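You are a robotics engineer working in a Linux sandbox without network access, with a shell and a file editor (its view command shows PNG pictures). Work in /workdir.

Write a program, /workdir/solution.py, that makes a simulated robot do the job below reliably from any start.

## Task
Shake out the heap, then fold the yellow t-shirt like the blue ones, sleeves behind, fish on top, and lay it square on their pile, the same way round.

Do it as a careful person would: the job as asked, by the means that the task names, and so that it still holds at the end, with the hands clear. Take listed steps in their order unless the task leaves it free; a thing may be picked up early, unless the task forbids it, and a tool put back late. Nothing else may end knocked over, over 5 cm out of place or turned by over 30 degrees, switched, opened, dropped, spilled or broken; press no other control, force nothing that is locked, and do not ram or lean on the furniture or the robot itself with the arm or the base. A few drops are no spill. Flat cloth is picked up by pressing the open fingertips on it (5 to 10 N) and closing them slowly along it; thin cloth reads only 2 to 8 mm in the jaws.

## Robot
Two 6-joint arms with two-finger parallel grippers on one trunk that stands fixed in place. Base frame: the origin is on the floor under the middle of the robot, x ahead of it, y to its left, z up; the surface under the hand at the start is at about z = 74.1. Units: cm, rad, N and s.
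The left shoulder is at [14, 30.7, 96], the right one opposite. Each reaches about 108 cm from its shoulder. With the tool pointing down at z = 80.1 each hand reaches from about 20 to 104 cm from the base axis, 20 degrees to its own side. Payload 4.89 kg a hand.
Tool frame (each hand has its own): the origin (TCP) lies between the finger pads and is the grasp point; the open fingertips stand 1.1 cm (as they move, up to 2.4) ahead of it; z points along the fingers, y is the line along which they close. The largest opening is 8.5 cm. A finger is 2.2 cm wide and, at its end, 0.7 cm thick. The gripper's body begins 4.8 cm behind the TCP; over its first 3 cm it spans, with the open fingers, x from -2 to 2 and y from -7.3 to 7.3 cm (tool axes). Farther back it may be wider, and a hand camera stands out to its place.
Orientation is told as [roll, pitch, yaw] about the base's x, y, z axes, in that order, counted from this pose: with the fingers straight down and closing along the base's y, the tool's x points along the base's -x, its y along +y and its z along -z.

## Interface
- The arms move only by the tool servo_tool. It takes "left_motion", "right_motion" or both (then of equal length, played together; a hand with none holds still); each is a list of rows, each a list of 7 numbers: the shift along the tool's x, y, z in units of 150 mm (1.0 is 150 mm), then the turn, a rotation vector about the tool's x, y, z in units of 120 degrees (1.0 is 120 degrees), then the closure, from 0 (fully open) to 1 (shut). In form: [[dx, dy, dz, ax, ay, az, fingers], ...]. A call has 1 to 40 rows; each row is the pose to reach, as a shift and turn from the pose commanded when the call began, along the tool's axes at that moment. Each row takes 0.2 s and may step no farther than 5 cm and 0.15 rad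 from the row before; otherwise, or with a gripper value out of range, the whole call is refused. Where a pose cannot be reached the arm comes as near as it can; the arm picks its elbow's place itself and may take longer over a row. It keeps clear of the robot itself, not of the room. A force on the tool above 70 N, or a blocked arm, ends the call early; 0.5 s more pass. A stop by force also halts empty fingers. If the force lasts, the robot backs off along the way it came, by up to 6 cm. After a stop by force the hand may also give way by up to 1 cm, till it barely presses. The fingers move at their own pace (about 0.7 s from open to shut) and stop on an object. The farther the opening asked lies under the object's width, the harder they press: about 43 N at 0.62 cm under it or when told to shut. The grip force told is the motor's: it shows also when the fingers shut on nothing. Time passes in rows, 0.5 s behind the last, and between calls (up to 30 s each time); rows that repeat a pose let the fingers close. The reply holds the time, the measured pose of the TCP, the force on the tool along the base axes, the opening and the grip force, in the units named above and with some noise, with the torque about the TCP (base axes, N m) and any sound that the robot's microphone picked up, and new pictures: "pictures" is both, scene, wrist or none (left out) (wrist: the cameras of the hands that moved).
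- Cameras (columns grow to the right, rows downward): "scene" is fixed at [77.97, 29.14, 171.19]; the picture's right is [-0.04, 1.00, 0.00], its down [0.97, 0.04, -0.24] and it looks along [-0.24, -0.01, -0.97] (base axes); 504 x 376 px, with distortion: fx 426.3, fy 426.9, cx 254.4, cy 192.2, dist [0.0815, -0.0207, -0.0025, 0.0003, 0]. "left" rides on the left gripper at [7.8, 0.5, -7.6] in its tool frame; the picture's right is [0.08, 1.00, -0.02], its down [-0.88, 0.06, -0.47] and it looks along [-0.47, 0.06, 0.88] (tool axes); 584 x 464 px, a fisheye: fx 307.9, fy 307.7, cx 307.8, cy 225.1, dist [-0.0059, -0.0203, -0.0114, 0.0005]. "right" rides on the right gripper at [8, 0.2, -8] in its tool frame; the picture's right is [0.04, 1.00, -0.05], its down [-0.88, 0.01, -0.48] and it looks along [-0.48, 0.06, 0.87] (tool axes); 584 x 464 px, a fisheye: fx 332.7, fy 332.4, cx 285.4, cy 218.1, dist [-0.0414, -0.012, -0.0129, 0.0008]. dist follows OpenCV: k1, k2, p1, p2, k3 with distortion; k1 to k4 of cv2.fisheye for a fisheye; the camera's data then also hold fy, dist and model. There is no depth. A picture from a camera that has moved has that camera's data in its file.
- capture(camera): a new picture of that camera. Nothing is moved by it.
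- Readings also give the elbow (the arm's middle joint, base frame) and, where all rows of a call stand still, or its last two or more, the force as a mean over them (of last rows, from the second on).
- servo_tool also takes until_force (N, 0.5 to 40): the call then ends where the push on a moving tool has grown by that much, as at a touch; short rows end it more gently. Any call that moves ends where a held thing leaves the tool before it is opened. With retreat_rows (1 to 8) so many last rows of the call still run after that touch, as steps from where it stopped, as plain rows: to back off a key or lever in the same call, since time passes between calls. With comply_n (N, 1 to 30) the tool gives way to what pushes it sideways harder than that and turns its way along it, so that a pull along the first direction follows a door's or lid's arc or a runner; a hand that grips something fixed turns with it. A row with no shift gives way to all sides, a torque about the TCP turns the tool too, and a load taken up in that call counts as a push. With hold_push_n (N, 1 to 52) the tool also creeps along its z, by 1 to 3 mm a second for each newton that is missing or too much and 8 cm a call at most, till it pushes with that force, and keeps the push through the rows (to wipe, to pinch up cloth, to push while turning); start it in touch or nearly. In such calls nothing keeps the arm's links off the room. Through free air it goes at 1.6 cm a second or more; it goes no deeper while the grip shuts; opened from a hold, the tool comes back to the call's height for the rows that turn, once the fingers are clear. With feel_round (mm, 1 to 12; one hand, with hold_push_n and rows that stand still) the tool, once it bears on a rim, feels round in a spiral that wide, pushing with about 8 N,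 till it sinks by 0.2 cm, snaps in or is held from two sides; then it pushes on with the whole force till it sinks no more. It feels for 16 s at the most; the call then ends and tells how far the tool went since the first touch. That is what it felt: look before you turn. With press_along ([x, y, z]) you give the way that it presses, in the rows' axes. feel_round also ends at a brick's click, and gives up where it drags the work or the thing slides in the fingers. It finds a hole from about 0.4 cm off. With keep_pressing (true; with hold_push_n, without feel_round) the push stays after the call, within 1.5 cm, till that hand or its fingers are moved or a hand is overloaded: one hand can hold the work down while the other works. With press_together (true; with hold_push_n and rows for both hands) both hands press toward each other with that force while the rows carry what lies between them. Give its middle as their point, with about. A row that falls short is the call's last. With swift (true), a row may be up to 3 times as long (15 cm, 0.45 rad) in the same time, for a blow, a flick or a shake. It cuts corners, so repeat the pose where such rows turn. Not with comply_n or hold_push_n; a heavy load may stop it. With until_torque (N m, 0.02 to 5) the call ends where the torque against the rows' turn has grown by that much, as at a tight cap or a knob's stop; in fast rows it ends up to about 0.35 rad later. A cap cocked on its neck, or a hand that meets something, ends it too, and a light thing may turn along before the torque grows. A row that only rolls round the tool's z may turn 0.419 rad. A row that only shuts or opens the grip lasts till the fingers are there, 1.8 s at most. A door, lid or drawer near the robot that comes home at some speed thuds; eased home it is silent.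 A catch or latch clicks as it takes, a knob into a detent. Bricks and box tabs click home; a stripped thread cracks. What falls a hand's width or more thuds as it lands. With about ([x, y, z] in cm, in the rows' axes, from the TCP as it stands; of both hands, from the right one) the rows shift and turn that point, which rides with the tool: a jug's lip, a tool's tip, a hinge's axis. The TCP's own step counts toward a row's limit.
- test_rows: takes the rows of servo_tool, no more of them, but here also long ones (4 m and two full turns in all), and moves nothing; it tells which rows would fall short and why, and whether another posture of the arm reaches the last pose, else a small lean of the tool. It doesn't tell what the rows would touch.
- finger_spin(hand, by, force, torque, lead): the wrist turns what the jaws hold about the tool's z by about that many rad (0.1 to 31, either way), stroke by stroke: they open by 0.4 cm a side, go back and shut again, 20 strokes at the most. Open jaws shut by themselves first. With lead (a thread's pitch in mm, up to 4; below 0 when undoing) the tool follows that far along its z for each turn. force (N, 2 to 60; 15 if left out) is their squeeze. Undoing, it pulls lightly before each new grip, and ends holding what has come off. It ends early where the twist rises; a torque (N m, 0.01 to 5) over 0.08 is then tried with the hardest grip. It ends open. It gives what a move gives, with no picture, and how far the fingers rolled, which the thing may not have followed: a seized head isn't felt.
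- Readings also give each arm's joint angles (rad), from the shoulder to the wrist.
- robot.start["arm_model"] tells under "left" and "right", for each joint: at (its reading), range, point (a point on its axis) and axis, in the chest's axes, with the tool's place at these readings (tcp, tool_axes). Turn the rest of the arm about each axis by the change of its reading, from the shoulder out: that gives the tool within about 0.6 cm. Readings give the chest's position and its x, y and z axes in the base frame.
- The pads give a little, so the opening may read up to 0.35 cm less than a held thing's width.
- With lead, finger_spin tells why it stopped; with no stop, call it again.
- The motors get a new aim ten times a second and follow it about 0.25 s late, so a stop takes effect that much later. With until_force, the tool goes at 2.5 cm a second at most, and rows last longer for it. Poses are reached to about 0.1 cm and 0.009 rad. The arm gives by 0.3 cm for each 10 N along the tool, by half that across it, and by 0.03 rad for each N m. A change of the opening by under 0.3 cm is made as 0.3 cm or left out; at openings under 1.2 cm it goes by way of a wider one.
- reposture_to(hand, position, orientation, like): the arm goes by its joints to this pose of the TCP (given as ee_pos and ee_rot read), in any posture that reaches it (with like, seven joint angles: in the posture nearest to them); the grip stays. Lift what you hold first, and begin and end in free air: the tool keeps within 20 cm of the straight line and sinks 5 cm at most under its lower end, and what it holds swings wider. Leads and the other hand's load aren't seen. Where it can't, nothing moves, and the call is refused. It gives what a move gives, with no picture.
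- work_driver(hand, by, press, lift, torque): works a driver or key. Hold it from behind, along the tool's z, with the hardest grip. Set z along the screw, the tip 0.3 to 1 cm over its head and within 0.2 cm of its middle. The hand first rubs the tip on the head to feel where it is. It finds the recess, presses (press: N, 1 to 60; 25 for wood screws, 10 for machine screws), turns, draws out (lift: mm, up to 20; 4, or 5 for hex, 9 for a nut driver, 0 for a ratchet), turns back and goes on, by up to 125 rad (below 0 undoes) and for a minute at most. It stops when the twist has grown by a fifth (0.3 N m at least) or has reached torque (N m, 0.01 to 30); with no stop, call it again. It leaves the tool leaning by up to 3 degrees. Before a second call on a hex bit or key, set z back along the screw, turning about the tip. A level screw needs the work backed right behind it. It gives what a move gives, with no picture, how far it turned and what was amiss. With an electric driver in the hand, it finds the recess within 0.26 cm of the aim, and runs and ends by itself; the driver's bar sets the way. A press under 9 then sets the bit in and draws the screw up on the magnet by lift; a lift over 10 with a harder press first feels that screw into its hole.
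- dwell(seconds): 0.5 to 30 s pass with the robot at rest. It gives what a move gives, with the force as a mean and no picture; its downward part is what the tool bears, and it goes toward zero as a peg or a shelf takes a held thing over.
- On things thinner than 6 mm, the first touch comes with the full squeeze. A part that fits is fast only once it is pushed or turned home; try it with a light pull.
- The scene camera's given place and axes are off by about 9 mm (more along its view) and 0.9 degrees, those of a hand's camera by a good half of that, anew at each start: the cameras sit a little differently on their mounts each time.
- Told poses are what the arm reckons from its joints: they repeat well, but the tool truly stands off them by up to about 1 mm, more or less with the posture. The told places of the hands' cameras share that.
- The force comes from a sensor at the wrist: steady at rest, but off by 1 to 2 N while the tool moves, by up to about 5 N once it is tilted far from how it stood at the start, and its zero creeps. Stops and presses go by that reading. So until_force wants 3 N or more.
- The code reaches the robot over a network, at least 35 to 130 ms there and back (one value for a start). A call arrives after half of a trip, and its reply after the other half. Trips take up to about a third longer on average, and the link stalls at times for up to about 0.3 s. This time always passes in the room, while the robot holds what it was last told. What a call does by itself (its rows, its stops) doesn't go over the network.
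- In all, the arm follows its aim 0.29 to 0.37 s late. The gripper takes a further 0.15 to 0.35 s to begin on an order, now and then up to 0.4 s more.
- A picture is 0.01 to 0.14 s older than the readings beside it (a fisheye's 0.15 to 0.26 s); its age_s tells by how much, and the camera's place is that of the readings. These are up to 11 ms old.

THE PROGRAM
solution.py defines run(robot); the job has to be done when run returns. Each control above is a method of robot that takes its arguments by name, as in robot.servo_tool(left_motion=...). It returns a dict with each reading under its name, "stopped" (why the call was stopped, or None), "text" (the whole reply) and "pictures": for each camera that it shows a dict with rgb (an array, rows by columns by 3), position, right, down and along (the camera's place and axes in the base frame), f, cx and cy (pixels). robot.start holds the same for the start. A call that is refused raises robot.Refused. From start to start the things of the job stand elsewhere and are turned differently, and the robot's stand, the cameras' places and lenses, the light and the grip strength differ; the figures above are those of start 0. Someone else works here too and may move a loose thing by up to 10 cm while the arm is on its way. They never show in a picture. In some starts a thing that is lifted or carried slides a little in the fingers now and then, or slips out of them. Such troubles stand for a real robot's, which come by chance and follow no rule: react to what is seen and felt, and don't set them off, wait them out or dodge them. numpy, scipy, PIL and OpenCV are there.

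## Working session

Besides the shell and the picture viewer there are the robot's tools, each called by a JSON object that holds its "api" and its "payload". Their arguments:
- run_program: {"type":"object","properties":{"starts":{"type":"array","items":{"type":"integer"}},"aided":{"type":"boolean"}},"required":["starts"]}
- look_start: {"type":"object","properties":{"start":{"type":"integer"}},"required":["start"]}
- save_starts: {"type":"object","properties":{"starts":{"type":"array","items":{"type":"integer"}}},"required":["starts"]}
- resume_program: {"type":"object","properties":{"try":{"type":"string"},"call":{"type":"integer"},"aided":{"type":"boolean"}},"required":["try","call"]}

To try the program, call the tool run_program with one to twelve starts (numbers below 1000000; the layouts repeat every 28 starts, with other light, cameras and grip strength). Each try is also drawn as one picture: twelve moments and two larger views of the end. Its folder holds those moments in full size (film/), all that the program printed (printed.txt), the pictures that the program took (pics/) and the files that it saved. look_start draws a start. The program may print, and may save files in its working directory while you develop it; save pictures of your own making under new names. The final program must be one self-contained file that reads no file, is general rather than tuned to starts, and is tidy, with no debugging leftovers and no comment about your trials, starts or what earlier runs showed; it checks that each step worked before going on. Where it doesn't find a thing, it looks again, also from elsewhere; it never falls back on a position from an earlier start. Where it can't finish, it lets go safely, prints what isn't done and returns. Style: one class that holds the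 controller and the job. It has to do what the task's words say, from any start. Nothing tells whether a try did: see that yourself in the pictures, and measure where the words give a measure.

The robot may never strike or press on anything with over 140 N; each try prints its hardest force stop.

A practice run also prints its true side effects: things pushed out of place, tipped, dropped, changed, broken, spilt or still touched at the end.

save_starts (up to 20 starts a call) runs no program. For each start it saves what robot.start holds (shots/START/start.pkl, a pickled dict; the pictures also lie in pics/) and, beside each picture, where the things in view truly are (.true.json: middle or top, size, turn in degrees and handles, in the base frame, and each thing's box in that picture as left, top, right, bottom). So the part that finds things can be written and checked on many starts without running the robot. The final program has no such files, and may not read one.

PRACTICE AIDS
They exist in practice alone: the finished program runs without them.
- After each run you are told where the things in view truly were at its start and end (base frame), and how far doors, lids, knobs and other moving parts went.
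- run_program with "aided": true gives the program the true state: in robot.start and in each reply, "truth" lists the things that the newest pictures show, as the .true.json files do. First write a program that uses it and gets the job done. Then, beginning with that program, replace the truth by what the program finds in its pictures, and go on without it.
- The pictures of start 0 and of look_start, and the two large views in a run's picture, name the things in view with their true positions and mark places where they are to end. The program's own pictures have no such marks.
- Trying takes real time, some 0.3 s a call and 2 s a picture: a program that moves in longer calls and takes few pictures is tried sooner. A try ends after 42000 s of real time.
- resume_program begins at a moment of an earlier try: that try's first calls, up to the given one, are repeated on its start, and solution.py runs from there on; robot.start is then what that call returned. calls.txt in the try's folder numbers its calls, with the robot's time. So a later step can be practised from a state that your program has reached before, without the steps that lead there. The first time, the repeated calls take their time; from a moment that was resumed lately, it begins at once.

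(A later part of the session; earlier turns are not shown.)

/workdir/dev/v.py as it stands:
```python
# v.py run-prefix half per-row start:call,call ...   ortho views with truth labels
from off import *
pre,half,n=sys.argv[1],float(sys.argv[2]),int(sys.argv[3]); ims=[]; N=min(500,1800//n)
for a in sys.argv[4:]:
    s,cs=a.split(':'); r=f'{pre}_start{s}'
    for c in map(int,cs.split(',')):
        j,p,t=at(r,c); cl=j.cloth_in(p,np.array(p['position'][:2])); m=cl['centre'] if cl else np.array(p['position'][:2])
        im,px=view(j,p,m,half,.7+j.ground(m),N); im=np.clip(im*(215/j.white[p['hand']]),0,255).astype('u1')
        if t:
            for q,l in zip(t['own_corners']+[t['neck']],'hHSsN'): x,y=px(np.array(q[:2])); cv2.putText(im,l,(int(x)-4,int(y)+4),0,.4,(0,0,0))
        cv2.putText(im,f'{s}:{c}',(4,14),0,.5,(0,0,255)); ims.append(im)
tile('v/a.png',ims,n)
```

View /workdir/v/a.png

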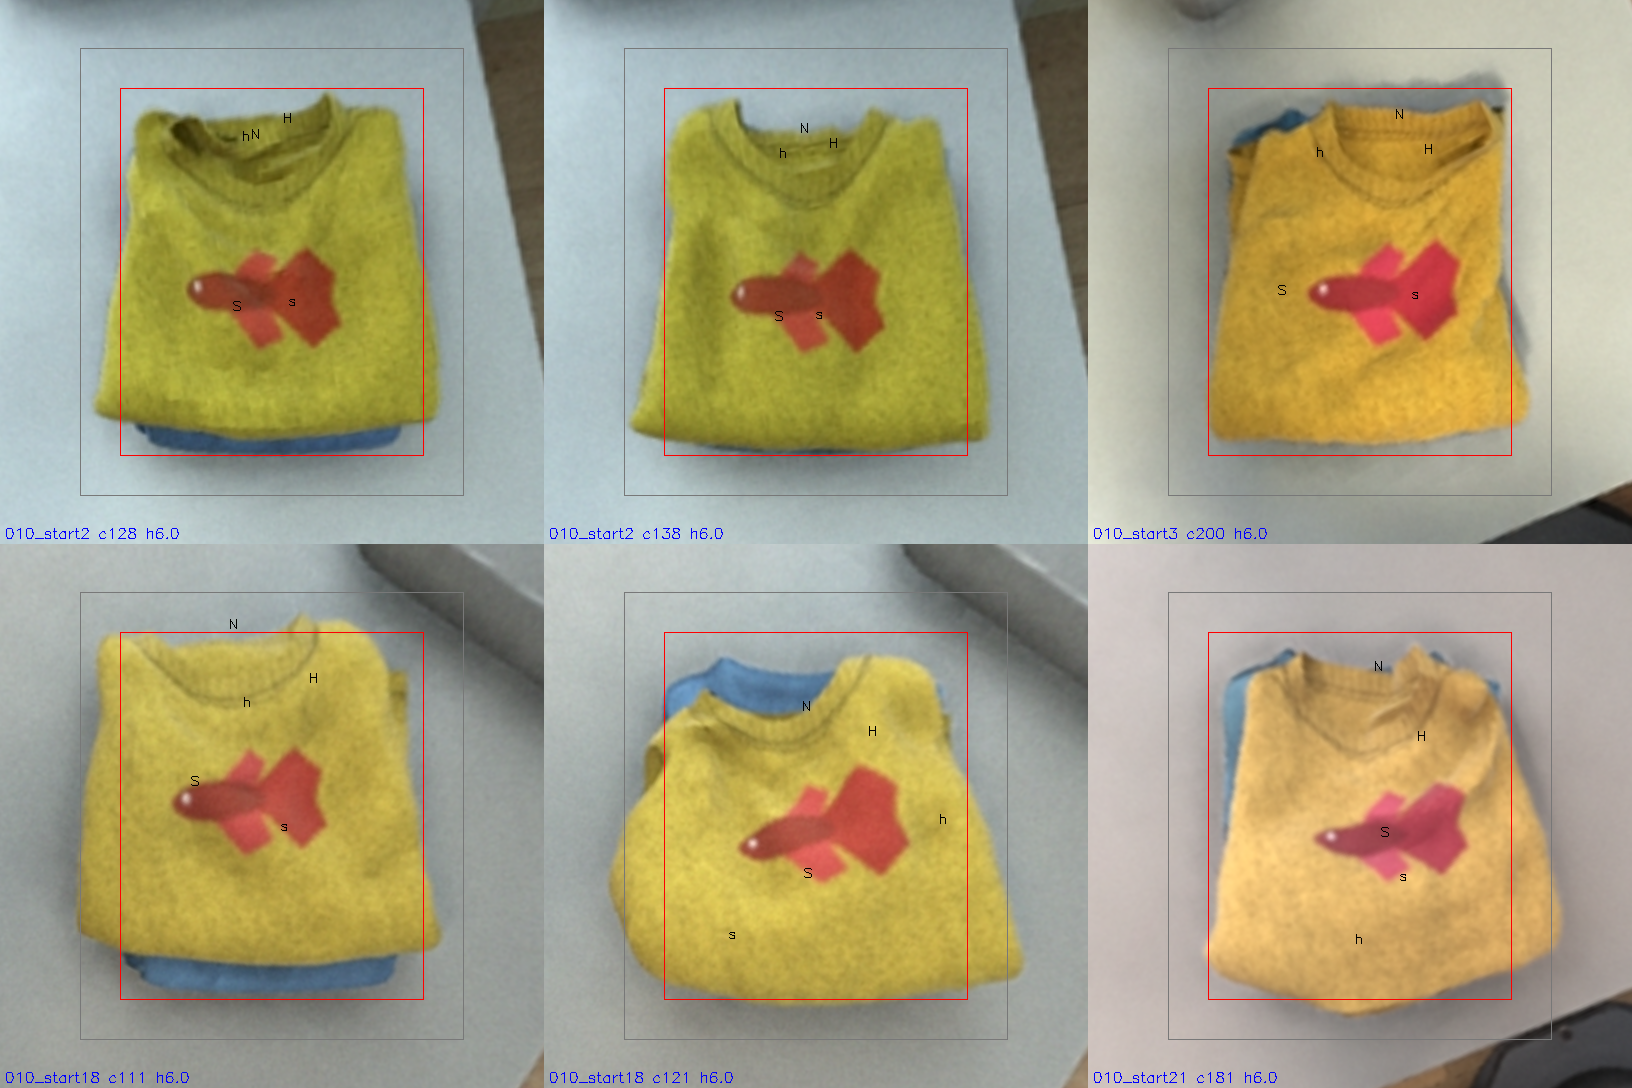

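```bash
cd /workdir && ls runs | tr '\n' ' '; for f in dev/e1.py dev/e2.py dev/e3.py dev/e4.py dev/x0.py dev/x1.py dev/x2.py; do echo "=== $f"; head -c 1300 $f; done
```

```text
003_start0 004_start0 005_start0 005_start2 005_start3 005_start4 006_start0 006_start1 006_start10 006_start11 006_start2 006_start3 006_start4 006_start5 006_start6 006_start7 006_start8 006_start9 007_start9 008_start0 008_start10 008_start12 008_start15 008_start18 008_start2 008_start21 008_start27 008_start3 008_start4 008_start6 008_start8 009_start8 010_start0 010_start13 010_start15 010_start18 010_start19 010_start2 010_start21 010_start26 010_start3 010_start5 010_start6 010_start9 === dev/e1.py
def run(robot):
    b=B(robot); t=b.truth(); print(robot.start['truth']); c=np.array(t['centre'])
    b.go(left=([c[0]-5,c[1],100],rpy(),0))
    b.cap('left')
    b.go(left=([c[0],c[1],86],rpy(),0.4))
    b.go(left=([c[0],c[1],74],rpy(),0.4),step=.5,kw=dict(until_force=5))
    print(b.last['text'])
    b.grip('left',1,6,2)
    b.cap('left')
    b.go(left=[([c[0],c[1],110],),([62,38,135],)],right=[([45,-15,110],),([45,-5,108],rpy(0,-1.0,1.1))])
    b.cap('right'); b.cap('scene'); b.cap('left')
    b.last=robot.dwell(seconds=2); b.log('dwell')
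    b.cap('right')
=== dev/e2.py
def run(robot):
    b=B(robot); t=b.truth(); c=np.array(t['centre'])
    zt=[x for x in robot.start['truth'] if 'blue' in x['name']]; zt=max(x['centre'][2] for x in zt)-3.15
    # touch bare table
    b.go(left=[([c[0]-8,c[1]+25,zt+15],rpy(),.53),([c[0]-8,c[1]+25,zt+4],)])
    b.go(left=([c[0]-8,c[1]+25,zt+1],),step=.1,kw=dict(until_force=5))
    print('zt',zt,'touch',b.pos('left')[2]-tip(4))
    oc=np.array(t['own_corners']); k=np.argmax(np.linalg.norm(oc[:,:2]-c[:2],axis=1)); p=oc[k]; print('corner',k,p)
    d=(c-p)[:2]; d/=np.linalg.norm(d); g=p[:2]+1.5*d
    yaw=np.arctan2(d[1],d[0]); yaw=(yaw+np.pi/2)%np.pi-np.pi/2
    b.go(left=[([c[0]-8,c[1]+25,zt+18],),([*g,zt+16],rpy(0,0,yaw))],kw=dict(pictures='wrist'))
    z=zt+tip(4)
    b.go(left=[([*g,z+3],),([*g,z+1],),([*g,z+.3],),([*g,z],)],tag='down')
    b.go(left=[([*g,z+.03*i],None,.53+.47*i/5) for i in range(1,6)]+[([*g,z+.18],),([*g,z+.2],)],tag='close',kw=dict(pictures='wrist'))
    H=np.array([62,c[1]+15,zt+66]); RH=rpy(0,-1.0,0.2)
    b.go(left=[([*g,zt+15],),(H,RH)],right=[([50,-10,110],),([48,H[1]-42,110],rpy(0,-.9,1.2))],tag='lift')
    b.cap('right')
    P=[(H+[0,0,dz],RH,1) for dz in [-14,-14,0,0,-14,-14,0,0,-14,0,-14,0,0]]
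    b.play({'left':P},'shake',swift=True)
    b.cap('right')
    b.go(left=[([62,c[1]+8,zt+50=== dev/e3.py
def tl(tilt,az): return rpy(0,-np.radians(tilt),np.radians(az))
def dr(az): return np.array([np.cos(np.radians(az)),np.sin(np.radians(az)),0])
Z=np.array([0,0,1.])
def run(robot):
    b=B(robot); t=b.truth(); c=np.array(t['centre'])
    zt=[x for x in robot.start['truth'] if 'blue' in x['name']]; pile=max(zt,key=lambda x:x['centre'][2]); zt=pile['centre'][2]-3.1
    W=np.array([66,20,zt])
    b.go(left=([c[0],c[1],zt+16],rpy(),.35),right=(W-dr(70)*36+Z*30,tl(70,70),0))
    b.go(left=([c[0],c[1],zt+5.8],),tag='down',step=3)
    b.grip('left',1)
    b.go(left=[([c[0],c[1],zt+35],),(W+Z*58,tl(30,-20))],tag='lift')
    b.cap('right')
    b.go(right=(W-dr(25)*30+Z*30,tl(70,25)))
    t=b.truth(b.cap('right')); oc=np.array(t['own_corners'])
    k=int(np.argmin(oc[:,2]-[0,0,5,5])); p=oc[k]+Z*1.5; note('take',k,p)
    def az_for(p,cen,lo,hi):
        a=np.degrees(np.arctan2(cen[1]-p[1],cen[0]-p[0])); m=(lo+hi)/2
        return float(np.clip((a-m+180)%360-180+m,lo,hi))
    az=az_for(p,t['centre'],20,80)
    b.go(right=[(p-dr(az)*12,tl(75,az),.2),(p,)],tag='reach')
    b.grip('right',1,pictures='wrist')
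    if b.last['right_finger_gap']<.05: note('missed'); return
    b.go(right=(W-dr(60)*8+Z*48,tl(50,55)),left=(W+dr(60)*8+Z*48,),tag='level')
    b.grip('left',0)
    b.go(right=[(W-dr(60)*8=== dev/e4.py
def run(robot):
    b=B(robot); zt=75.0
    b.go(right=([70,-5,zt+25],tl(0,60),0))
    RL=jaws([1,0],-60); RR=jaws([1,-.3],60)
    pinch(b,zt,{'left':([80.3,27.5],RL),'right':([82,8],RR)},pics='wrist')
    RL=tl(0,-90); RR=tl(0,90)
    RL1=lean(RL,[-1,.3],25); RR1=lean(RR,[-1,-.5],30)
    b.go(left=[([75,28,zt+20],RL1),([62,30,zt+48],)],right=[([76,8,zt+20],RR1),([62,9,zt+48],)],tag='lift',kw=dict(pictures='both'))
    pl,pr=b.pos('left'),b.pos('right')
    D=[np.array([dx,0,0]) for dx in [8,8,-6,-6,8,8,0,-8]]
    b.play({'left':[(pl+d,RL1,1) for d in D],'right':[(pr+d,RR1,1) for d in D]},'shake',swift=True)
    b.go(left=[([47,30,zt+42],),([56,30,zt+27],),([76,30,zt+8],),([85,30,zt+4],lean(RL,[-1,0],0)),([87,30,zt+3.2],)],right=[([47,9,zt+42],),([56,9,zt+27],),([76,9,zt+8],),([85,9,zt+4],lean(RR,[-1,-1],20)),([87,9,zt+3.4],)],tag='lay')
    b.go(**{h:[(b.pos(h)+[.3*i,0,.1*i],None,.5) for i in range(1,6)]+[(b.pos(h)+[3,0,3],),(b.pos(h)+[0,0,10],)] for h in ('left','right')},tag='open')
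    b.go(right=([50,-20,zt+30],tl(0,40),0))
    look(b,zt,[68,20])
=== dev/x0.py
class Dev(ShirtFolder): pass
=== dev/x1.py
class Dev(ShirtFolder):
    def dev(s):
        s.survey(); s.note('table',s.table,'blue',s.robot.blue,'ahead',s.ahead,s.origin)
        c=s.find_cloth(s.spot(28,s.pile_border()+20),4.0)
        spot=s.hanging_spot(); eye=np.array([*spot,s.table+35])
        p=s.over(c['centre'],6.2,0,closure=.35)
        s.move({LEFT:s.moved(p,rise=12),RIGHT:s.side_pose(RIGHT,eye,.55,30)})
        s.move({LEFT:[p]+[s.moved(p,rise=.15*i,closure=1) for i in range(1,6)]+[s.moved(p,rise=4,closure=1)]})
        if not s.holds(LEFT): return s.note('FAIL heap')
        span=s.hang_by_two_ends()
        if not span: return s.note('FAIL hang')
        s.note('span',span)
        a=bearing(s.ahead)
        m=s.lay_away(span+2.5,30,{LEFT:a-1.4,RIGHT:a+1.4})
        if m is None: return s.note('FAIL lay')
        for rnd in range(2):
            c=s.find_cloth(m); t=s.robot.truth; oc=np.array(t['own_corners'])[:,:2]; N=np.array(t['neck'][:2]); O=c['outline']
            dep=s.depth(oc); s.note('LAY',rnd,'depths',dep.round(),s.depth(N).round(),'area',c['area'],'fish',len(c['fish'])*.04)
            if max(dep[:2])<18 and distance(*oc[:2])>20:
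                kind='hem'; P=[O[np.argmin(np.linalg.norm(O-q,axis=1))] for q in oc[:2]]
            elif np.linalg.norm(O-N,axis=1).min()<4.5 and s.depth(N)<28:
      === dev/x2.py
class Dev(ShirtFolder):
    def sweep(s,hand,edge,inward,depth,yaw,lean,floor=0.0,thick=0.3):
        """rows: inner finger stays at depth, outer sweeps in"""
        gap=depth+1.2; tilt=np.linalg.norm(lean); scoop=thick/gap*0.7; L=np.array(lean)+scoop*inward
        h=floor+0.05+1.1*np.sin(tilt)
        P=lambda g,up=0,rub=0: s.tips_over(edge+(depth-g/2)*inward+rub*left_of(inward),h+scoop*(g/2+.7)+up,yaw,L,g)
        return [P(gap,13),P(gap,8)],[P(gap,3),P(gap,.8),P(gap)]+[P(gap*k,0,.06*(-1)**i) for i,k in enumerate((.8,.6,.4,.2,0,0,0))]+[P(0,.15),P(0,1.5)]
    def reachlean(s,hand,spot,yaw,least=0):
        t=heading(yaw)*np.sign(heading(yaw)@s.outward(hand,spot)) if not least else heading(yaw)
        for k in np.arange(least,.75,.05):
            if s.within_reach(hand,s.tips_over(spot,.3,yaw,k*t),most=0)[1]>.5: return k*t
        s.note('no reach',hand,spot); return least*t
    def side_fold(s,edge,inward,d,depth,end):
        yaw=wrapped(bearing(inward)-np.pi/2,np.pi); lean=s.reachlean(LEFT,edge,yaw)
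        a,b=s.sweep(LEFT,edge,inward,depth,yaw,lean)
        s.move({LEFT:a,RIGHT:[s.eye]*2}); s.move({LEFT:b}); s.picture(RIGHT); s.picture(LEFT)
        line=edge+d*inward; r=d-depth; way=[]
        for th in (.6,1.2,1.8,2.4,2.8):
            way.append(s.tips_over(line-inwar
```

```bash
cd /workdir && python3 dev/v.py 010 28 6 18:63,69,75,81,87,101 6:155,161,167,173,179,193 9:154,160,166,172,178,192 3:119 13:186 26:146 2:118 3:190 21:171; sed -n '/\[88\]/,/\[111\]/p' runs/010_start18/log.txt | cut -c1-260
```

```text
[88] pinch<fold_hem rows=24 t=199.0 real=1500 | l [96.6, 36.6, 84.4] Fz 0.6 gap 4.22 | r [88.8, 21.1, 84.8] Fz 0.7 gap 4.26 
[89] pinch<fold_hem rows=13 t=202.4 real=1546 | l [94.6, 36.1, 78.0] Fz -0.4 gap 0.19 | r [87.3, 22.3, 77.8] Fz 0.3 gap 0.42 
[90] fold_hem<fold_and_stack rows=11 t=205.6 real=1604 | l [62.8, 51.4, 78.1] Fz 0.3 gap 0.23 | r [56.1, 37.2, 77.8] Fz 1.9 gap 0.42 
[91] let_go<fold_hem rows=9 t=208.2 real=1641 | l [58.8, 53.4, 90.5] Fz -0.3 gap 2.51 | r [52.1, 39.2, 90.5] Fz 2.6 gap 2.47 
[92] set_jaws<put_down rows=1 t=209.8 real=1642 | l [58.8, 53.4, 90.5] Fz 0.0 gap 5.13 
[93] put_down<fold_and_stack rows=2 t=210.9 real=1643 | l [56.8, 55.5, 95.8] Fz -0.1 gap 5.13 
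[94] set_jaws<put_down rows=1 t=212.3 real=1644 | r [52.1, 39.2, 90.5] Fz 2.1 gap 5.09 
[95] put_down<fold_and_stack rows=2 t=213.5 real=1645 | r [48.6, 37.9, 95.7] Fz 1.7 gap 5.09 
[96] locate_pile<fold_and_stack rows=22 t=218.7 real=1648 | l [74.4, -1.4, 108.9] Fz 0.6 gap 8.51 | r [48.2, -50.0, 105.8] Fz 0.0 gap 8.32 
[97] pic#26 left locate_pile<fold_and_stack ([[59.5, 46.2, 74.5], [57.6, 42.0, 75.4], [68.1, 44.6, 74.8], [67.6, 38.5, 75.0]], [55.6, 47.4, 74.1], 0.29)
pile {'centre': array([75.57244873, -1.2117424 ]), 'along': array([0.88047103, 0.47409995]), 'height': 4.2, 'length': np.float64(22.49942235974747), 'width': np.float64(18.747262218734175), 'fish': array([74.10052975, -3.00494292])}
[98] find_cloth<fold_and_stack rows=11 t=221.8 real=1651 | l [77.5, 37.4, 117.7] Fz 0.1 gap 8.51 | r [48.0, -50.0, 105.7] Fz 0.4 gap 8.32 
[99] pic#27 left find_cloth<fold_and_stack ([[59.5, 46.2, 74.5], [57.6, 42.0, 75.4], [68.1, 44.6, 74.8], [67.6, 38.5, 75.0]], [55.6, 47.4, 74.1], 0.29)
[100] find_cloth<fold_and_stack rows=5 t=223.8 real=1653 | l [68.5, 41.7, 117.8] Fz 0.2 gap 8.51 | r [48.0, -50.0, 105.7] Fz 0.5 gap 8.32 
[101] pic#28 left find_cloth<fold_and_stack ([[59.5, 46.2, 74.5], [57.6, 42.0, 75.4], [68.1, 44.6, 74.8], [67.6, 38.5, 75.0]], [55.6, 47.4, 74.1], 0.29)
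PACKET {'centre': array([64.8694865, 42.3721516]), 'along': array([-0.93129719,  0.36426026]), 'width': np.float64(19.744102209593066), 'length': np.float64(23.053928563084874)}
grips {'left': {'root': array([62.14847394, 51.13756817]), 'sweep': array([ 0.93129719, -0.36426026]), 'gap': 6.6, 'yaw': -1.9436346959482895, 'lean': array([-0.12749109, -0.32595402]), 'thickness': 0.9, 'ground': np.float64(0.0)}, 'right': {'root': array([56.
[102] pinch<lay_on_pile rows=22 t=229.3 real=1657 | l [59.1, 53.0, 84.2] Fz 0.6 gap 6.61 | r [53.0, 38.6, 84.2] Fz 0.9 gap 6.73 
[103] pinch<lay_on_pile rows=13 t=233.6 real=1722 | l [62.2, 51.9, 78.0] Fz 0.0 gap 0.3 | r [56.5, 37.0, 78.0] Fz -0.2 gap 0.46 
[104] lay_on_pile<fold_and_stack rows=28 t=240.2 real=1845 | l [77.3, 9.1, 82.3] Fz 0.7 gap 0.3 | r [85.0, -5.4, 82.0] Fz 0.2 gap 0.46 
[105] let_go<lay_on_pile rows=9 t=242.8 real=1905 | l [83.0, 12.1, 94.3] Fz -0.4 gap 3.53 | r [90.7, -2.3, 94.0] Fz -0.3 gap 3.57 
[106] set_jaws<put_down rows=1 t=244.1 real=1921 | l [83.0, 12.1, 94.3] Fz -0.5 gap 5.13 
[107] put_down<fold_and_stack rows=1 t=245.1 real=1921 | l [82.2, 13.7, 95.7] Fz -0.3 gap 5.13 
[108] set_jaws<put_down rows=1 t=246.5 real=1922 | r [90.7, -2.3, 94.0] Fz -0.3 gap 5.17 
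[109] put_down<fold_and_stack rows=1 t=247.5 real=1923 | r [90.6, -4.0, 95.7] Fz -0.1 gap 5.17 
[110] find_cloth<fold_and_stack rows=16 t=251.5 real=1925 | l [72.5, 2.0, 115.7] Fz 0.4 gap 8.32 | r [47.8, -49.9, 105.9] Fz 0.5 gap 8.51 
[111] pic#29 left find_cloth<fold_and_stack ([[81.2, 3.4, 79.1], [84.5, 0.5, 78.9], [75.3, 4.0, 80.1], [75.5, -2.3, 79.1]], [85.1, 6.5, 76.6], 0.29)
```

View /workdir/v/a.png

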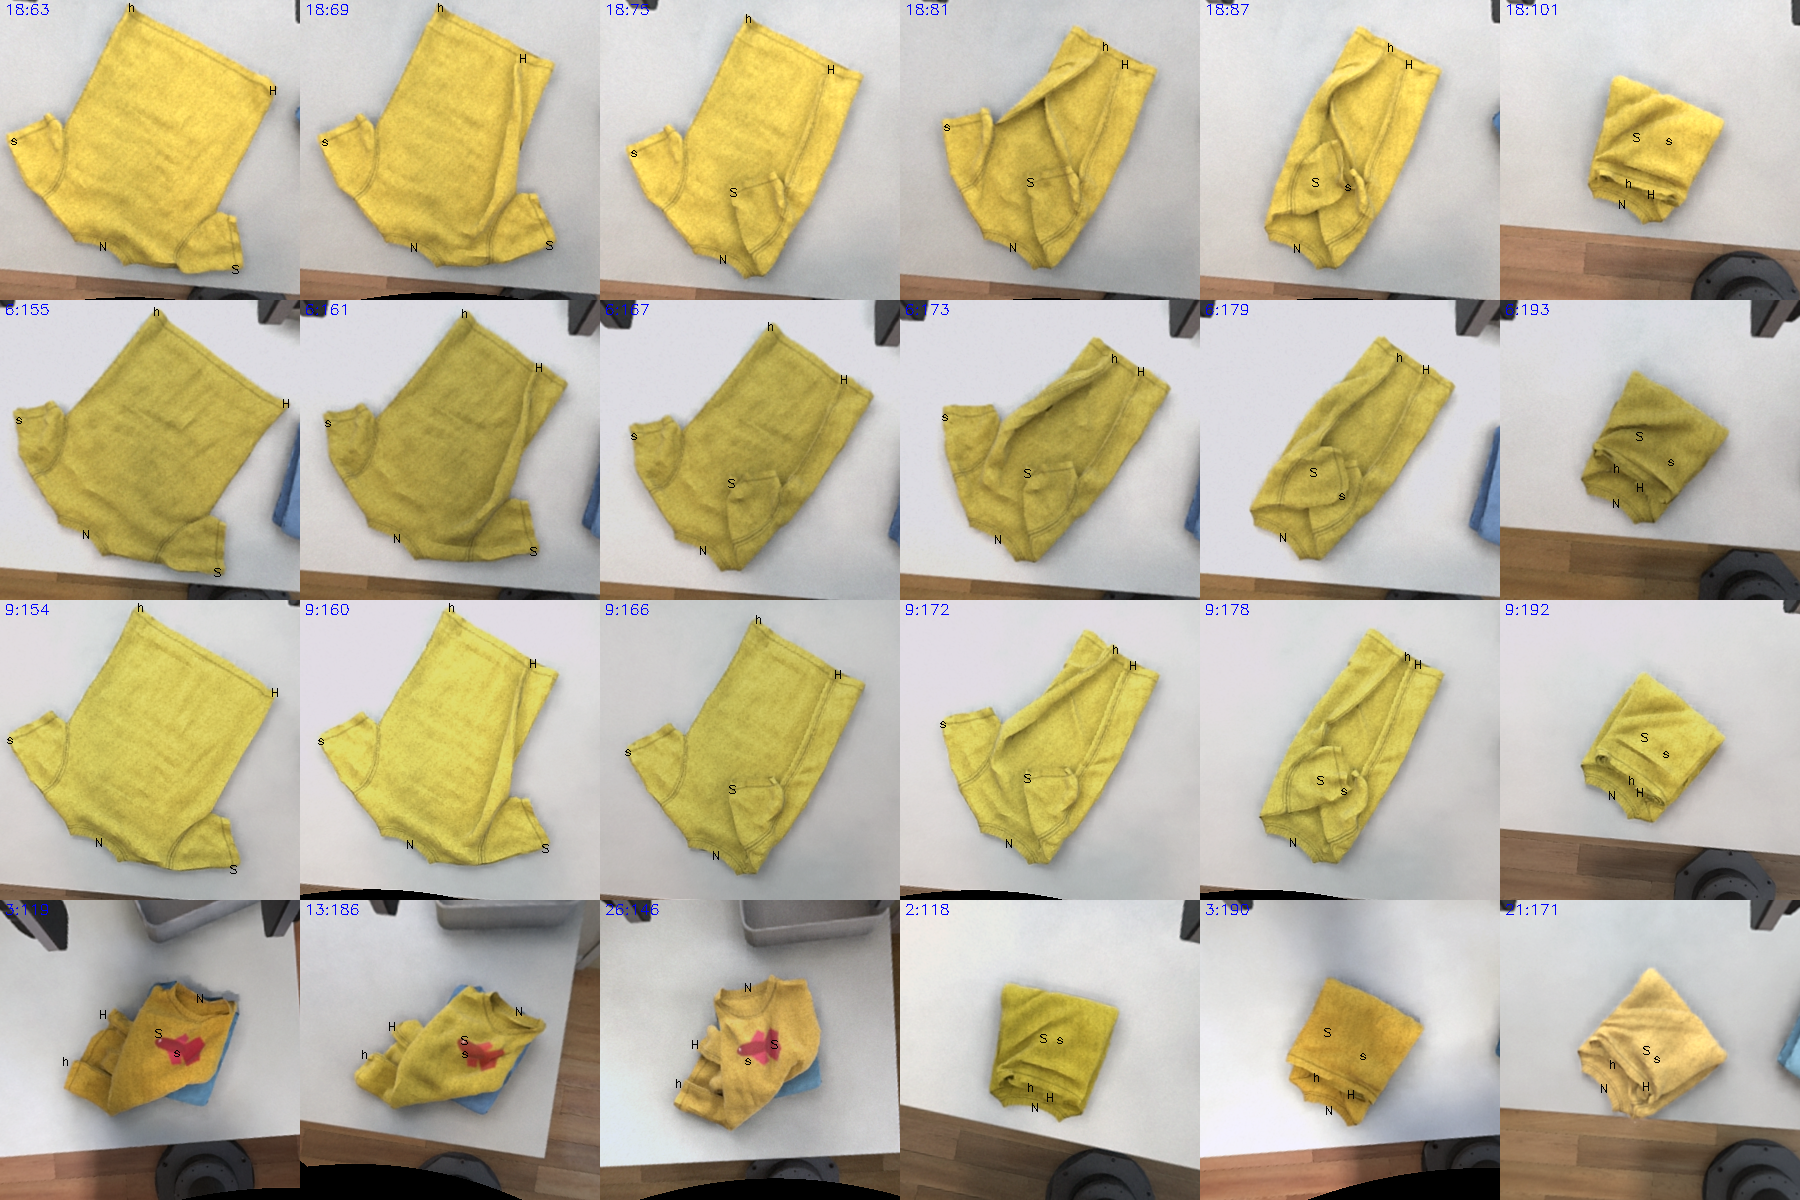

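```bash
cd /workdir && for s in 18 6 9 26; do echo $s; grep EDGES runs/010_start$s/log.txt | head -4; done; for s in 3 26; do grep -B6 -A3 "other arm" runs/010_start$s/log.txt | cut -c1-700 | head -40; done; cat dev/fake.py dev/t10.py
```

```text
18
EDGES [[8.4, 8.6, 9.1, 9.9, 16.0, 22.5, 21.1, 16.5], [15.8, 16.0, 15.9, 15.8, 15.8, 21.8, 24.3, 18.7]]
EDGES [[8.4, 8.7, 9.4, 9.9, 10.2, 10.1, 9.4, 9.4], [15.8, 15.9, 15.9, 15.8, 15.9, 21.7, 24.3, 19.1]]
EDGES [[8.3, 8.7, 9.4, 9.8, 9.9, 9.9, 9.2, 8.7], [9.4, 9.5, 10.3, 11.9, 18.6, 22.5, 18.8, 13.4]]
EDGES [[8.4, 8.7, 9.4, 9.9, 10.0, 10.0, 9.4, 8.9], [9.4, 9.5, 9.9, 10.3, 10.1, 9.8, 9.3, 8.5]]
6
EDGES [[8.8, 9.2, 9.4, 10.5, 17.0, 22.6, 19.1, 14.0], [15.0, 15.2, 15.3, 15.7, 16.1, 21.6, 24.3, 19.5]]
EDGES [[8.7, 9.2, 9.5, 9.8, 9.9, 9.7, 8.7, 8.3], [15.1, 15.3, 15.4, 15.7, 16.2, 21.6, 24.4, 19.4]]
EDGES [[8.9, 9.3, 9.5, 9.8, 9.9, 9.6, 8.6, 8.2], [8.6, 8.7, 9.9, 11.4, 17.3, 23.2, 20.1, 14.8]]
EDGES [[8.9, 9.3, 9.5, 9.8, 9.9, 9.6, 8.7, 8.1], [8.5, 8.7, 9.4, 10.4, 10.4, 10.0, 9.8, 9.1]]
9
EDGES [[8.8, 9.0, 9.3, 9.7, 11.3, 22.4, 21.3, 16.5], [15.9, 15.5, 15.5, 15.8, 15.9, 21.3, 24.2, 19.3]]
EDGES [[8.7, 9.1, 9.4, 9.8, 10.1, 10.2, 9.8, 8.8], [15.9, 15.5, 15.5, 15.8, 15.8, 21.2, 24.2, 19.3]]
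EDGES [[8.7, 9.1, 9.5, 10.0, 10.1, 10.1, 9.7, 8.6], [8.0, 7.9, 8.2, 10.2, 17.3, 22.3, 19.7, 14.5]]
EDGES [[8.7, 9.1, 9.5, 10.0, 10.2, 10.1, 10.0, 9.7], [8.1, 8.1, 8.6, 9.3, 9.5, 9.6, 9.2, 8.6]]
26
EDGES [[8.6, 8.7, 9.0, 9.1, 10.0, 20.5, 19.2, 14.8], [15.6, 15.6, 15.5, 15.4, 15.7, 21.7, 25.2, 20.9]]
EDGES [[8.6, 8.6, 9.1, 9.2, 9.1, 8.6, 8.1, 7.9], [15.6, 15.6, 15.5, 15.5, 15.7, 21.7, 25.2, 20.8]]
EDGES [[8.6, 8.7, 9.1, 9.3, 9.2, 8.6, 8.1, 7.7], [9.4, 9.5, 9.8, 10.3, 17.3, 23.3, 21.1, 17.0]]
EDGES [[8.6, 8.8, 9.1, 9.3, 9.3, 9.7, 10.1, 10.0], [9.2, 9.4, 9.8, 10.4, 10.3, 10.0, 9.5, 9.0]]
PACKET {'centre': array([65.18745836, 44.52003607]), 'along': array([-0.88093569,  0.47323599]), 'width': np.float64(18.561833431729447), 'length': np.float64(41.2354750031941)}
grips {'centre': array([65.18745836, 44.52003607]), 'along': array([-0.88093569,  0.47323599]), 'width': np.float64(18.561833431729447), 'length': np.float64(41.2354750031941)} {'left': array([6.4       , 2.31284605]), 'right': array([-6.41118967,  2.83320713])} {'left': {'root': array([84.34160095, 41.49549107]), 'sweep': array([-0.88093569,  0.47323599]), 'gap': 4.2, 'yaw': -2.063756852400819, 'lean': array([-0.1656326 , -0.30832749]), 'thickness': 0.5, 'ground': np.float64(0.0)}, 'right': {'root': array([77.82048026, 30.4559104 ]), 'sweep': array([-0.88093569,  0.47323599]), 'gap': 4.2, 'yaw': np.float64(-2.063756852400819), 'lean': array([0.2602798 , 0.48451463]), 'thickness': 0.5, 'grou
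[96] pinch<fold_hem rows=22 t=223.5 real=1746 | l [86.8, 41.1, 83.9] Fz 0.2 gap 4.25 | r [79.6, 28.2, 83.7] Fz -0.4 gap 4.13 
[97] pinch<fold_hem rows=13 t=227.8 real=1793 | l [84.9, 42.1, 77.3] Fz -0.1 gap 0.39 | r [77.4, 29.3, 77.4] Fz -0.2 gap 0.43 
[98] fold_hem<fold_and_stack rows=10 t=230.6 real=1843 | l [55.0, 58.5, 77.7] Fz 1.2 gap 0.39 | r [47.8, 44.8, 77.5] Fz 0.9 gap 0.43 
[99] let_go<fold_hem rows=9 t=232.3 real=1877 | l [53.1, 59.5, 78.4] Fz 1.1 gap 2.5 | r [46.2, 45.7, 78.2] Fz 1.1 gap 2.54 
    TEXT ['right hand out of reach, approached as far as the arm can: row 5 (row 5: the arm would meet the other arm; short by 0.3 cm and 0.0 rad)']
[100] set_jaws<put_down rows=1 t=233.7 real=1885 | l [53.2, 59.5, 78.4] Fz 1.4 gap 5.07 
[101] put_down<fold_and_stack rows=4 t=234.6 real=1888 | l [53.1, 59.6, 79.0] Fz 0.9 gap 5.07 
    TEXT ['left hand out of reach, approached as far as the arm can: row 1 (row 1: the arm would meet the other arm; short by 3.6 cm and 0.0 rad)']
[102] set_jaws<put_down rows=1 t=236.1 real=1902 | r [46.2, 45.7, 78.2] Fz 1.0 gap 5.11 
[103] put_down<fold_and_stack rows=4 t=237.1 real=1916 | r [46.2, 45.7, 78.2] Fz 0.9 gap 5.11 
    TEXT ['right hand out of reach, approached as far as the arm can: row 1 (row 1: the arm would meet the other arm; short by 4.3 cm and 0.0 rad)']
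[104] locate_pile<fold_and_stack rows=24 t=242.6 real=1932 | l [63.6, 10.5, 109.2] Fz -0.5 gap 8.46 | r [48.2, -50.0, 105.0] Fz 0.0 gap 8.35 
[105] pic#27 left locate_pile<fold_and_stack ([[51.5, 53.7, 74.6], [50.8, 48.1, 74.3], [58.5, 53.5, 74.3], [56.5, 46.8, 75.0]], [45.9, 52.8, 73.4], 0.29)
pile {'centre': array([62.96248245, 10.56250191]), 'along': array([ 0.94868383, -0.31622617]), 'height': 4.2, 'length': np.float64(21.819727007695953), 'width': np.float64(18.08822417997119), 'fish': array([60.65118644, 10.47667965])}
--
EDGES [[8.6, 9.6, 10.5, 10.7, 10.6, 10.1, 9.6, 8.8], [8.9, 9.2, 9.2, 9.4, 9.6, 9.5, 8.9, 8.0]]
PACKET {'centre': array([65.32914663, 45.08742015]), 'along': array([-0.88037403,  0.47428006]), 'width': np.float64(18.256467277463102), 'length': np.float64(40.947884406255625)}
grips {'centre': array([65.32914663, 45.08742015]), 'along': array([-0.88037403,  0.47428006]), 'width': np.float64(18.256467277463102), 'length': np.float64(40.947884406255625)} {'left': array([6.45237896, 2.255826  ]), 'right': array([-6.4       ,  2.80325942])} {'left': {'root': array([84.42813761, 42.12743781]), 'sweep': array([-0.88037403,  0.47428006]), 'gap': 4.2, 'yaw': -2.0649424087049995, 'lean': array([-0.16599802, -0.30813091]), 'thickness': 0.5, 'ground': np.float64(0.0)}, 'right': {'root': array([77.85056442, 31.07217394]), 'sweep': array([-0.82862683,  0.55980138]), 'gap': 4.2, 'yaw': np.float64(-2.1649424087049995), 'lean': array([0.30789076, 0.45574475]), 'thickness': 0.5, '
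[179] pinch<fold_hem rows=23 t=432.5 real=3401 | l [86.8, 41.7, 83.8] Fz 0.5 gap 4.13 | r [79.1, 28.9, 83.9] Fz -0.5 gap 4.25 
[180] pinch<fold_hem rows=13 t=435.9 real=3464 | l [85.0, 42.7, 77.4] Fz 0.0 gap 0.39 | r [77.3, 29.9, 77.3] Fz -0.4 gap 0.43 
[181] fold_hem<fold_and_stack rows=10 t=439.6 real=3560 | l [55.3, 58.8, 77.7] Fz 1.3 gap 0.39 | r [48.2, 45.5, 77.6] Fz 1.1 gap 0.43 
[182] let_go<fold_hem rows=9 t=441.2 real=3601 | l [54.7, 59.2, 78.2] Fz 1.4 gap 2.5 | r [47.6, 45.9, 78.3] Fz 0.9 gap 2.57 STOP stopped in row 6 (left hand): the arm was blocked (arm near the other arm); the commanded pose is now the measured one
    TEXT ['stops so far: 1']
[183] set_jaws<put_down rows=1 t=442.5 real=3630 | l [54.7, 59.2, 78.2] Fz 1.1 gap 5.07 
    TEXT ['stops so far: 1']
[184] put_down<fold_and_stack rows=4 t=444.0 real=3659 | l [53.8, 61.3, 95.2] Fz 1.6 gap 5.07 
    TEXT ['stops so far: 1']
[185] set_jaws<put_down rows=1 t=446.5 real=3703 | r [47.5, 45.9, 78.3] Fz 0.4 gap 5.15 
    TEXT ['stops so far: 1']
[186] put_down<fold_and_stack rows=4 t=447.4 real=3716 | r [47.5, 45.9, 78.8] Fz 0.2 gap 5.15 
    TEXT ['right hand out of reach, approached as far as the arm can: row 1 (row 1: the arm would meet the other arm; short by 3.8 cm and 0.0 rad)', 'stops so far: 1']
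[187] locate_pile<fold_and_stack rows=24 t=452.9 real=3723 | l [63.7, 10.5, 109.2] Fz -0.4 gap 8.39 | r [48.1, -50.0, 105.3] Fz -0.2 gap 8.35 
    TEXT ['stops so far: 1']
[188] pic#43 left locate_pile<fold_and_stack ([[52.7, 55.8, 74.5], [49.6, 49.5, 74.5], [61.2, 53.9, 74.3], [56.8, 47.1, 75.2]], [46.6, 53.6, 73.4], 0.29)
[125] pic#36 left find_cloth<fold_sides ([[85.1, 39.0, 76.4], [83.9, 34.1, 76.9], [57.9, 46.0, 75.8], [57.2, 41.6, 77.1]], [46.7, 52.2, 74.8], 0.53)
EDGES [[8.6, 8.8, 9.1, 9.3, 9.3, 9.7, 10.1, 10.0], [9.2, 9.4, 9.8, 10.4, 10.3, 10.0, 9.5, 9.0]]
PACKET {'centre': array([65.48758345, 44.05180464]), 'along': array([-0.93992405,  0.34138364]), 'width': np.float64(18.52329340921723), 'length': np.float64(41.63911207028078)}
grips {'centre': array([65.48758345, 44.05180464]), 'along': array([-0.93992405,  0.34138364]), 'width': np.float64(18.52329340921723), 'length': np.float64(41.63911207028078)} {'left': array([6.4       , 2.85810161]), 'right': array([-6.4       ,  2.06409028])} {'left': {'root': array([84.55484165, 43.93557187]), 'sweep': array([-0.93992405,  0.34138364]), 'gap': 4.2, 'yaw': -1.9191849058895205, 'lean': array([-0.11948427, -0.32897342]), 'thickness': 0.5, 'ground': np.float64(0.0)}, 'right': {'root': array([80.93144142, 31.63348161]), 'sweep': array([-0.73278633,  0.68045882]), 'gap': 4.2, 'yaw': np.float64(-2.3191849058895206), 'lean': array([0.44229823, 0.47631111]), 'thickness': 0.5, 'gr
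[126] pinch<fold_hem rows=24 t=286.6 real=2424 | l [87.0, 43.8, 85.4] Fz 0.7 gap 4.1 | r [81.8, 29.1, 85.6] Fz 2.1 gap 4.25 
[127] pinch<fold_hem rows=13 t=290.0 real=2456 | l [85.0, 44.7, 78.9] Fz 0.3 gap 0.43 | r [80.2, 30.4, 78.8] Fz 2.1 gap 0.31 
[128] fold_hem<fold_and_stack rows=11 t=292.9 real=2493 | l [56.3, 55.4, 81.9] Fz 0.7 gap 0.43 | r [50.7, 41.3, 81.3] Fz 3.3 gap 0.31 STOP stopped in row 11 (left hand): the arm was blocked (arm near the other arm); the commanded pose is now the measured one
    TEXT ['stops so far: 1']
[129] set_jaws<put_down rows=1 t=294.7 real=2512 | l [56.5, 55.3, 81.9] Fz 0.7 gap 5.11 
    TEXT ['stops so far: 1']
# kinematic stand-in: checks row limits and reach of a program offline
import sys,pickle,json; sys.path.insert(0,'/workdir/dev')
import numpy as np
from base import Arm,Rot,rpy,R0
class Fake:
    class Refused(Exception): pass
    def __init__(s,n,quiet=False):
        s.start=pickle.load(open(f'/workdir/shots/{n}/start.pkl','rb')); s.things=json.load(open(f'/workdir/shots/{n}/pics/000_scene.true.json'))['things']
        s.st=dict(s.start); s.arm={h:Arm(s.start['arm_model'][h],np.array([0,0,96.])) for h in('left','right')}; s.q={h:s.arm[h].at for h in s.arm}
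        s.zt=s.things[1]['centre'][2]-3.1; s.n=n; s.warn=[]
    def links(s,h):
        p,R,P,A=s.arm[h].fk(s.q[h]); c=p-24.2*R[:,2]
        seg=[(P[2],P[3],4.5),(P[3],P[4],5),(P[4],c,5),(c,p-9*R[:,2],4.5),(p-9*R[:,2],p,2),(p+R@[9,0,-9],p+R@[9,0,-9.1],3),(p+R@[-9,0,-16],p+R@[-9,0,-16.1],3),(p+R@[0,5,-6],p+R@[0,-5,-6],2)]
        return np.array([[*(a+f*(b-a)),r] for a,b,r in seg for f in np.linspace(0,1,8)])
    def servo_tool(s,left_motion=None,right_motion=None,swift=False,until_force=None,**k):
        import traceback
        who='<'.join([f.name for f in traceback.extract_stack()[::-1] if f.name not in('servo_tool','call','move','carry','look_from')][:2])
        s.st=dict(s.st,stopped=None,text=''); M={h:m for h,m in(('left',left_motion),('right',right_motion)) if m}
        S={h:(np.array(s.st[h+'_ee_pos']),rpy(*s.st[h+'_ee_rot'])) for h in M}; prev=dict(S); f=3 if swift else 1; W={}
        n=len(next(iter(M.values()))); assert n<=40 and all(len(m)==n for m in M.values())
        for i in range(n):
            for h,m in M.items():
                r=np.array(m[i]); p=S[h][0]+S[h][1]@r[:3]*15; R=S[h][1]@Rot.from_rotvec(r[3:6]*np.radians(120)).as_matrix()
                if np.linalg.norm(p-prev[h][0])>5*f or Rot.from_matrix(prev[h][1].T@R).magnitude()>.15*f or not 0<=r[6]<=1: raise s.Refused(f'{who} {h} row {i}')
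                prev[h]=(p,R); q,e=s.arm[h].ik(p,R,s.q[h])
                if e>.3: W[h+' short']=max(W.get(h+' short',0),round(e,1))
                if np.abs(q-s.q[h]).max()>.45*(1.5 if swift else 1): W[h+' jump']=max(W.get(h+' jump',0),round(np.abs(q-s.q[h]).max(),2))
                if abs(np.sin(q[4]))<.2: W[h+' sing']=round(q[4],2)
                if q[2]>2.7: W[h+' tight']=round(q[2],2)
                s.q[h]=q; s.st[h+'_ee_pos']=list(p); s.st[h+'_ee_rot']=list(Rot.from_matrix(R@R0).as_euler('xyz')); s.st[h+'_finger_gap']=max(.2,8.5*(1-r[6]))
                if until_force and p[2]<s.zt+2.3: s.st['stopped']='touch'; return s.st
            a,b=s.links('left'),s.links('right'); d=(np.linalg.norm(a[:,None,:3]-b[None,:,:3],axis=2)-a[:,None,3]-b[None,:,3]).min()
            if d<2.5: W['near']=min(W.get('near',9),round(d,1))
        s.st['time']=round(s.st['time']+n*.2+.6,1)
        if W: s.warn.append((who,{k:float(v) for k,v in W.items()}))
        return s.st
    def capture(s,camera): return dict(pictures={camera:s.start['pictures'][camera]})
def setup(mod,n):
    f=Fake(n); j=mod.ShirtFolder(f); j.note=lambda *a:None; j.table=f.zt
    o,a=pickle.load(open('/workdir/dev/edges.pkl','rb'))[n]; j.origin=o; j.ahead=mod.heading(a); j.side=mod.left_of(j.ahead)
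    t=f.things[1]; j.pile=dict(centre=np.array(t['centre'][:2]),fish=np.array(t['centre'][:2]),along=mod.heading(np.radians(t['yaw']+90)),height=4.2,length=22.9,width=18.9)
    j.white={h:np.full(3,200.) for h in mod.HANDS}
    return f,j
from off import *
from fake import setup
import time
np.set_printoptions(precision=2,suppress=True)
def cloth(frame,poly):
    from scipy import ndimage
    o=S.resampled(S.placed(frame,np.vstack([poly,poly[:1]])),.4)
    if cv2.contourArea(o.astype('f4'),True)>0:o=o[::-1]
    g=np.stack(np.meshgrid(np.arange(0,130,.5),np.arange(-60,110,.5),indexing='ij'),-1); m=np.zeros(g.shape[:2],'u1')
    cv2.fillPoly(m,[np.round((o[:,::-1]-[-60,0])/.5).astype('i4')],1); sp=g[m>0]
    return dict(outline=o,spots=sp,centre=sp.mean(0),area=len(sp)/4,fish=np.zeros((0,2)))
for n in map(int,sys.argv[1:]) if sys.argv[1:] else range(28):
    f,j=setup(S,n); j.hold=15.8; j.middle=[(20.,25.),(21.5,16.5)]; notes=[]; j.note=lambda *a:notes.append(a)
    b=[t for t in f.things if 'basket' in t['name']]
    if b:
        b=b[0]; e=S.heading(np.radians(b['yaw'])); j.obstacles=np.array([np.array(b['centre'][:2])+u*b['size'][0]/2*e+v*b['size'][1]/2*S.left_of(e) for u in(-1,0,1) for v in(-1,0,1)])
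    t=time.time(); g=j.folding_place(); dt=time.time()-t
    G=g; c=cloth(g,S.both_sides(S.HALF_SHIRT))
    print(n,'vm %.0f'%j.pile_border(),'ahead %.2f'%S.bearing(j.ahead),'along %.2f'%S.bearing(j.pile['along']),'goal',g,'off %.1f'%j.off_pile(c['outline']).min(),'depth %.0f..%.0f'%(j.depth(c['outline']).min(),j.depth(c['outline']).max()),'%.1fs'%dt)
    j.move({'right':j.rest_pose(),'left':j.viewpoint('left',c['centre'],44,0)})
    r=[]
    j.lay_by_shoulders(c,g); r.append([a[1] for a in notes if a[0]=='first'])
    j.move({'right':j.rest_pose(),'left':j.viewpoint('left',c['centre'],44,0)})
    for side in(-1,1):
        for y,cr,h,d in((3,8.2,2,1.2),(29,8.6,2.8,1.5)): r.append(j.turn_in(c,g,side,y,cr,h,d)); j.move({'left':j.viewpoint('left',c['centre'],44,0)})
    c2=cloth(g,np.array([[-9,0],[-9,41],[9,41],[9,0.]]))
    j.fold_hem(c2,j.packet_of(c2,S.heading(g[2]))); j.move({'right':j.rest_pose(),'left':j.viewpoint('left',c['centre'],44,0)})
    c3=cloth(g,np.array([[-9,19.5],[-9,41],[9,41],[9,19.5]]))
    pk=j.packet_of(c3,S.heading(g[2])); r.append(j.lay_on_pile(c3,pk)); j.move({'right':j.rest_pose(),'left':j.viewpoint('left',j.pile['centre'],44,0)})
    r.append(j.lay_on_pile(c3,dict(j.pile))); j.move({'right':j.rest_pose(),'left':j.viewpoint('left',j.pile['centre'],44,0)})
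    print('    ',r,f.warn); print('    ',[[g and (round(float(S.wrapped(S.bearing(g['sweep'])-G[2],np.pi)),1),round(float(np.linalg.norm(g['lean'])),2)) for g in a[-1].values()] for a in notes if a[0]=='grips'][:3])
```

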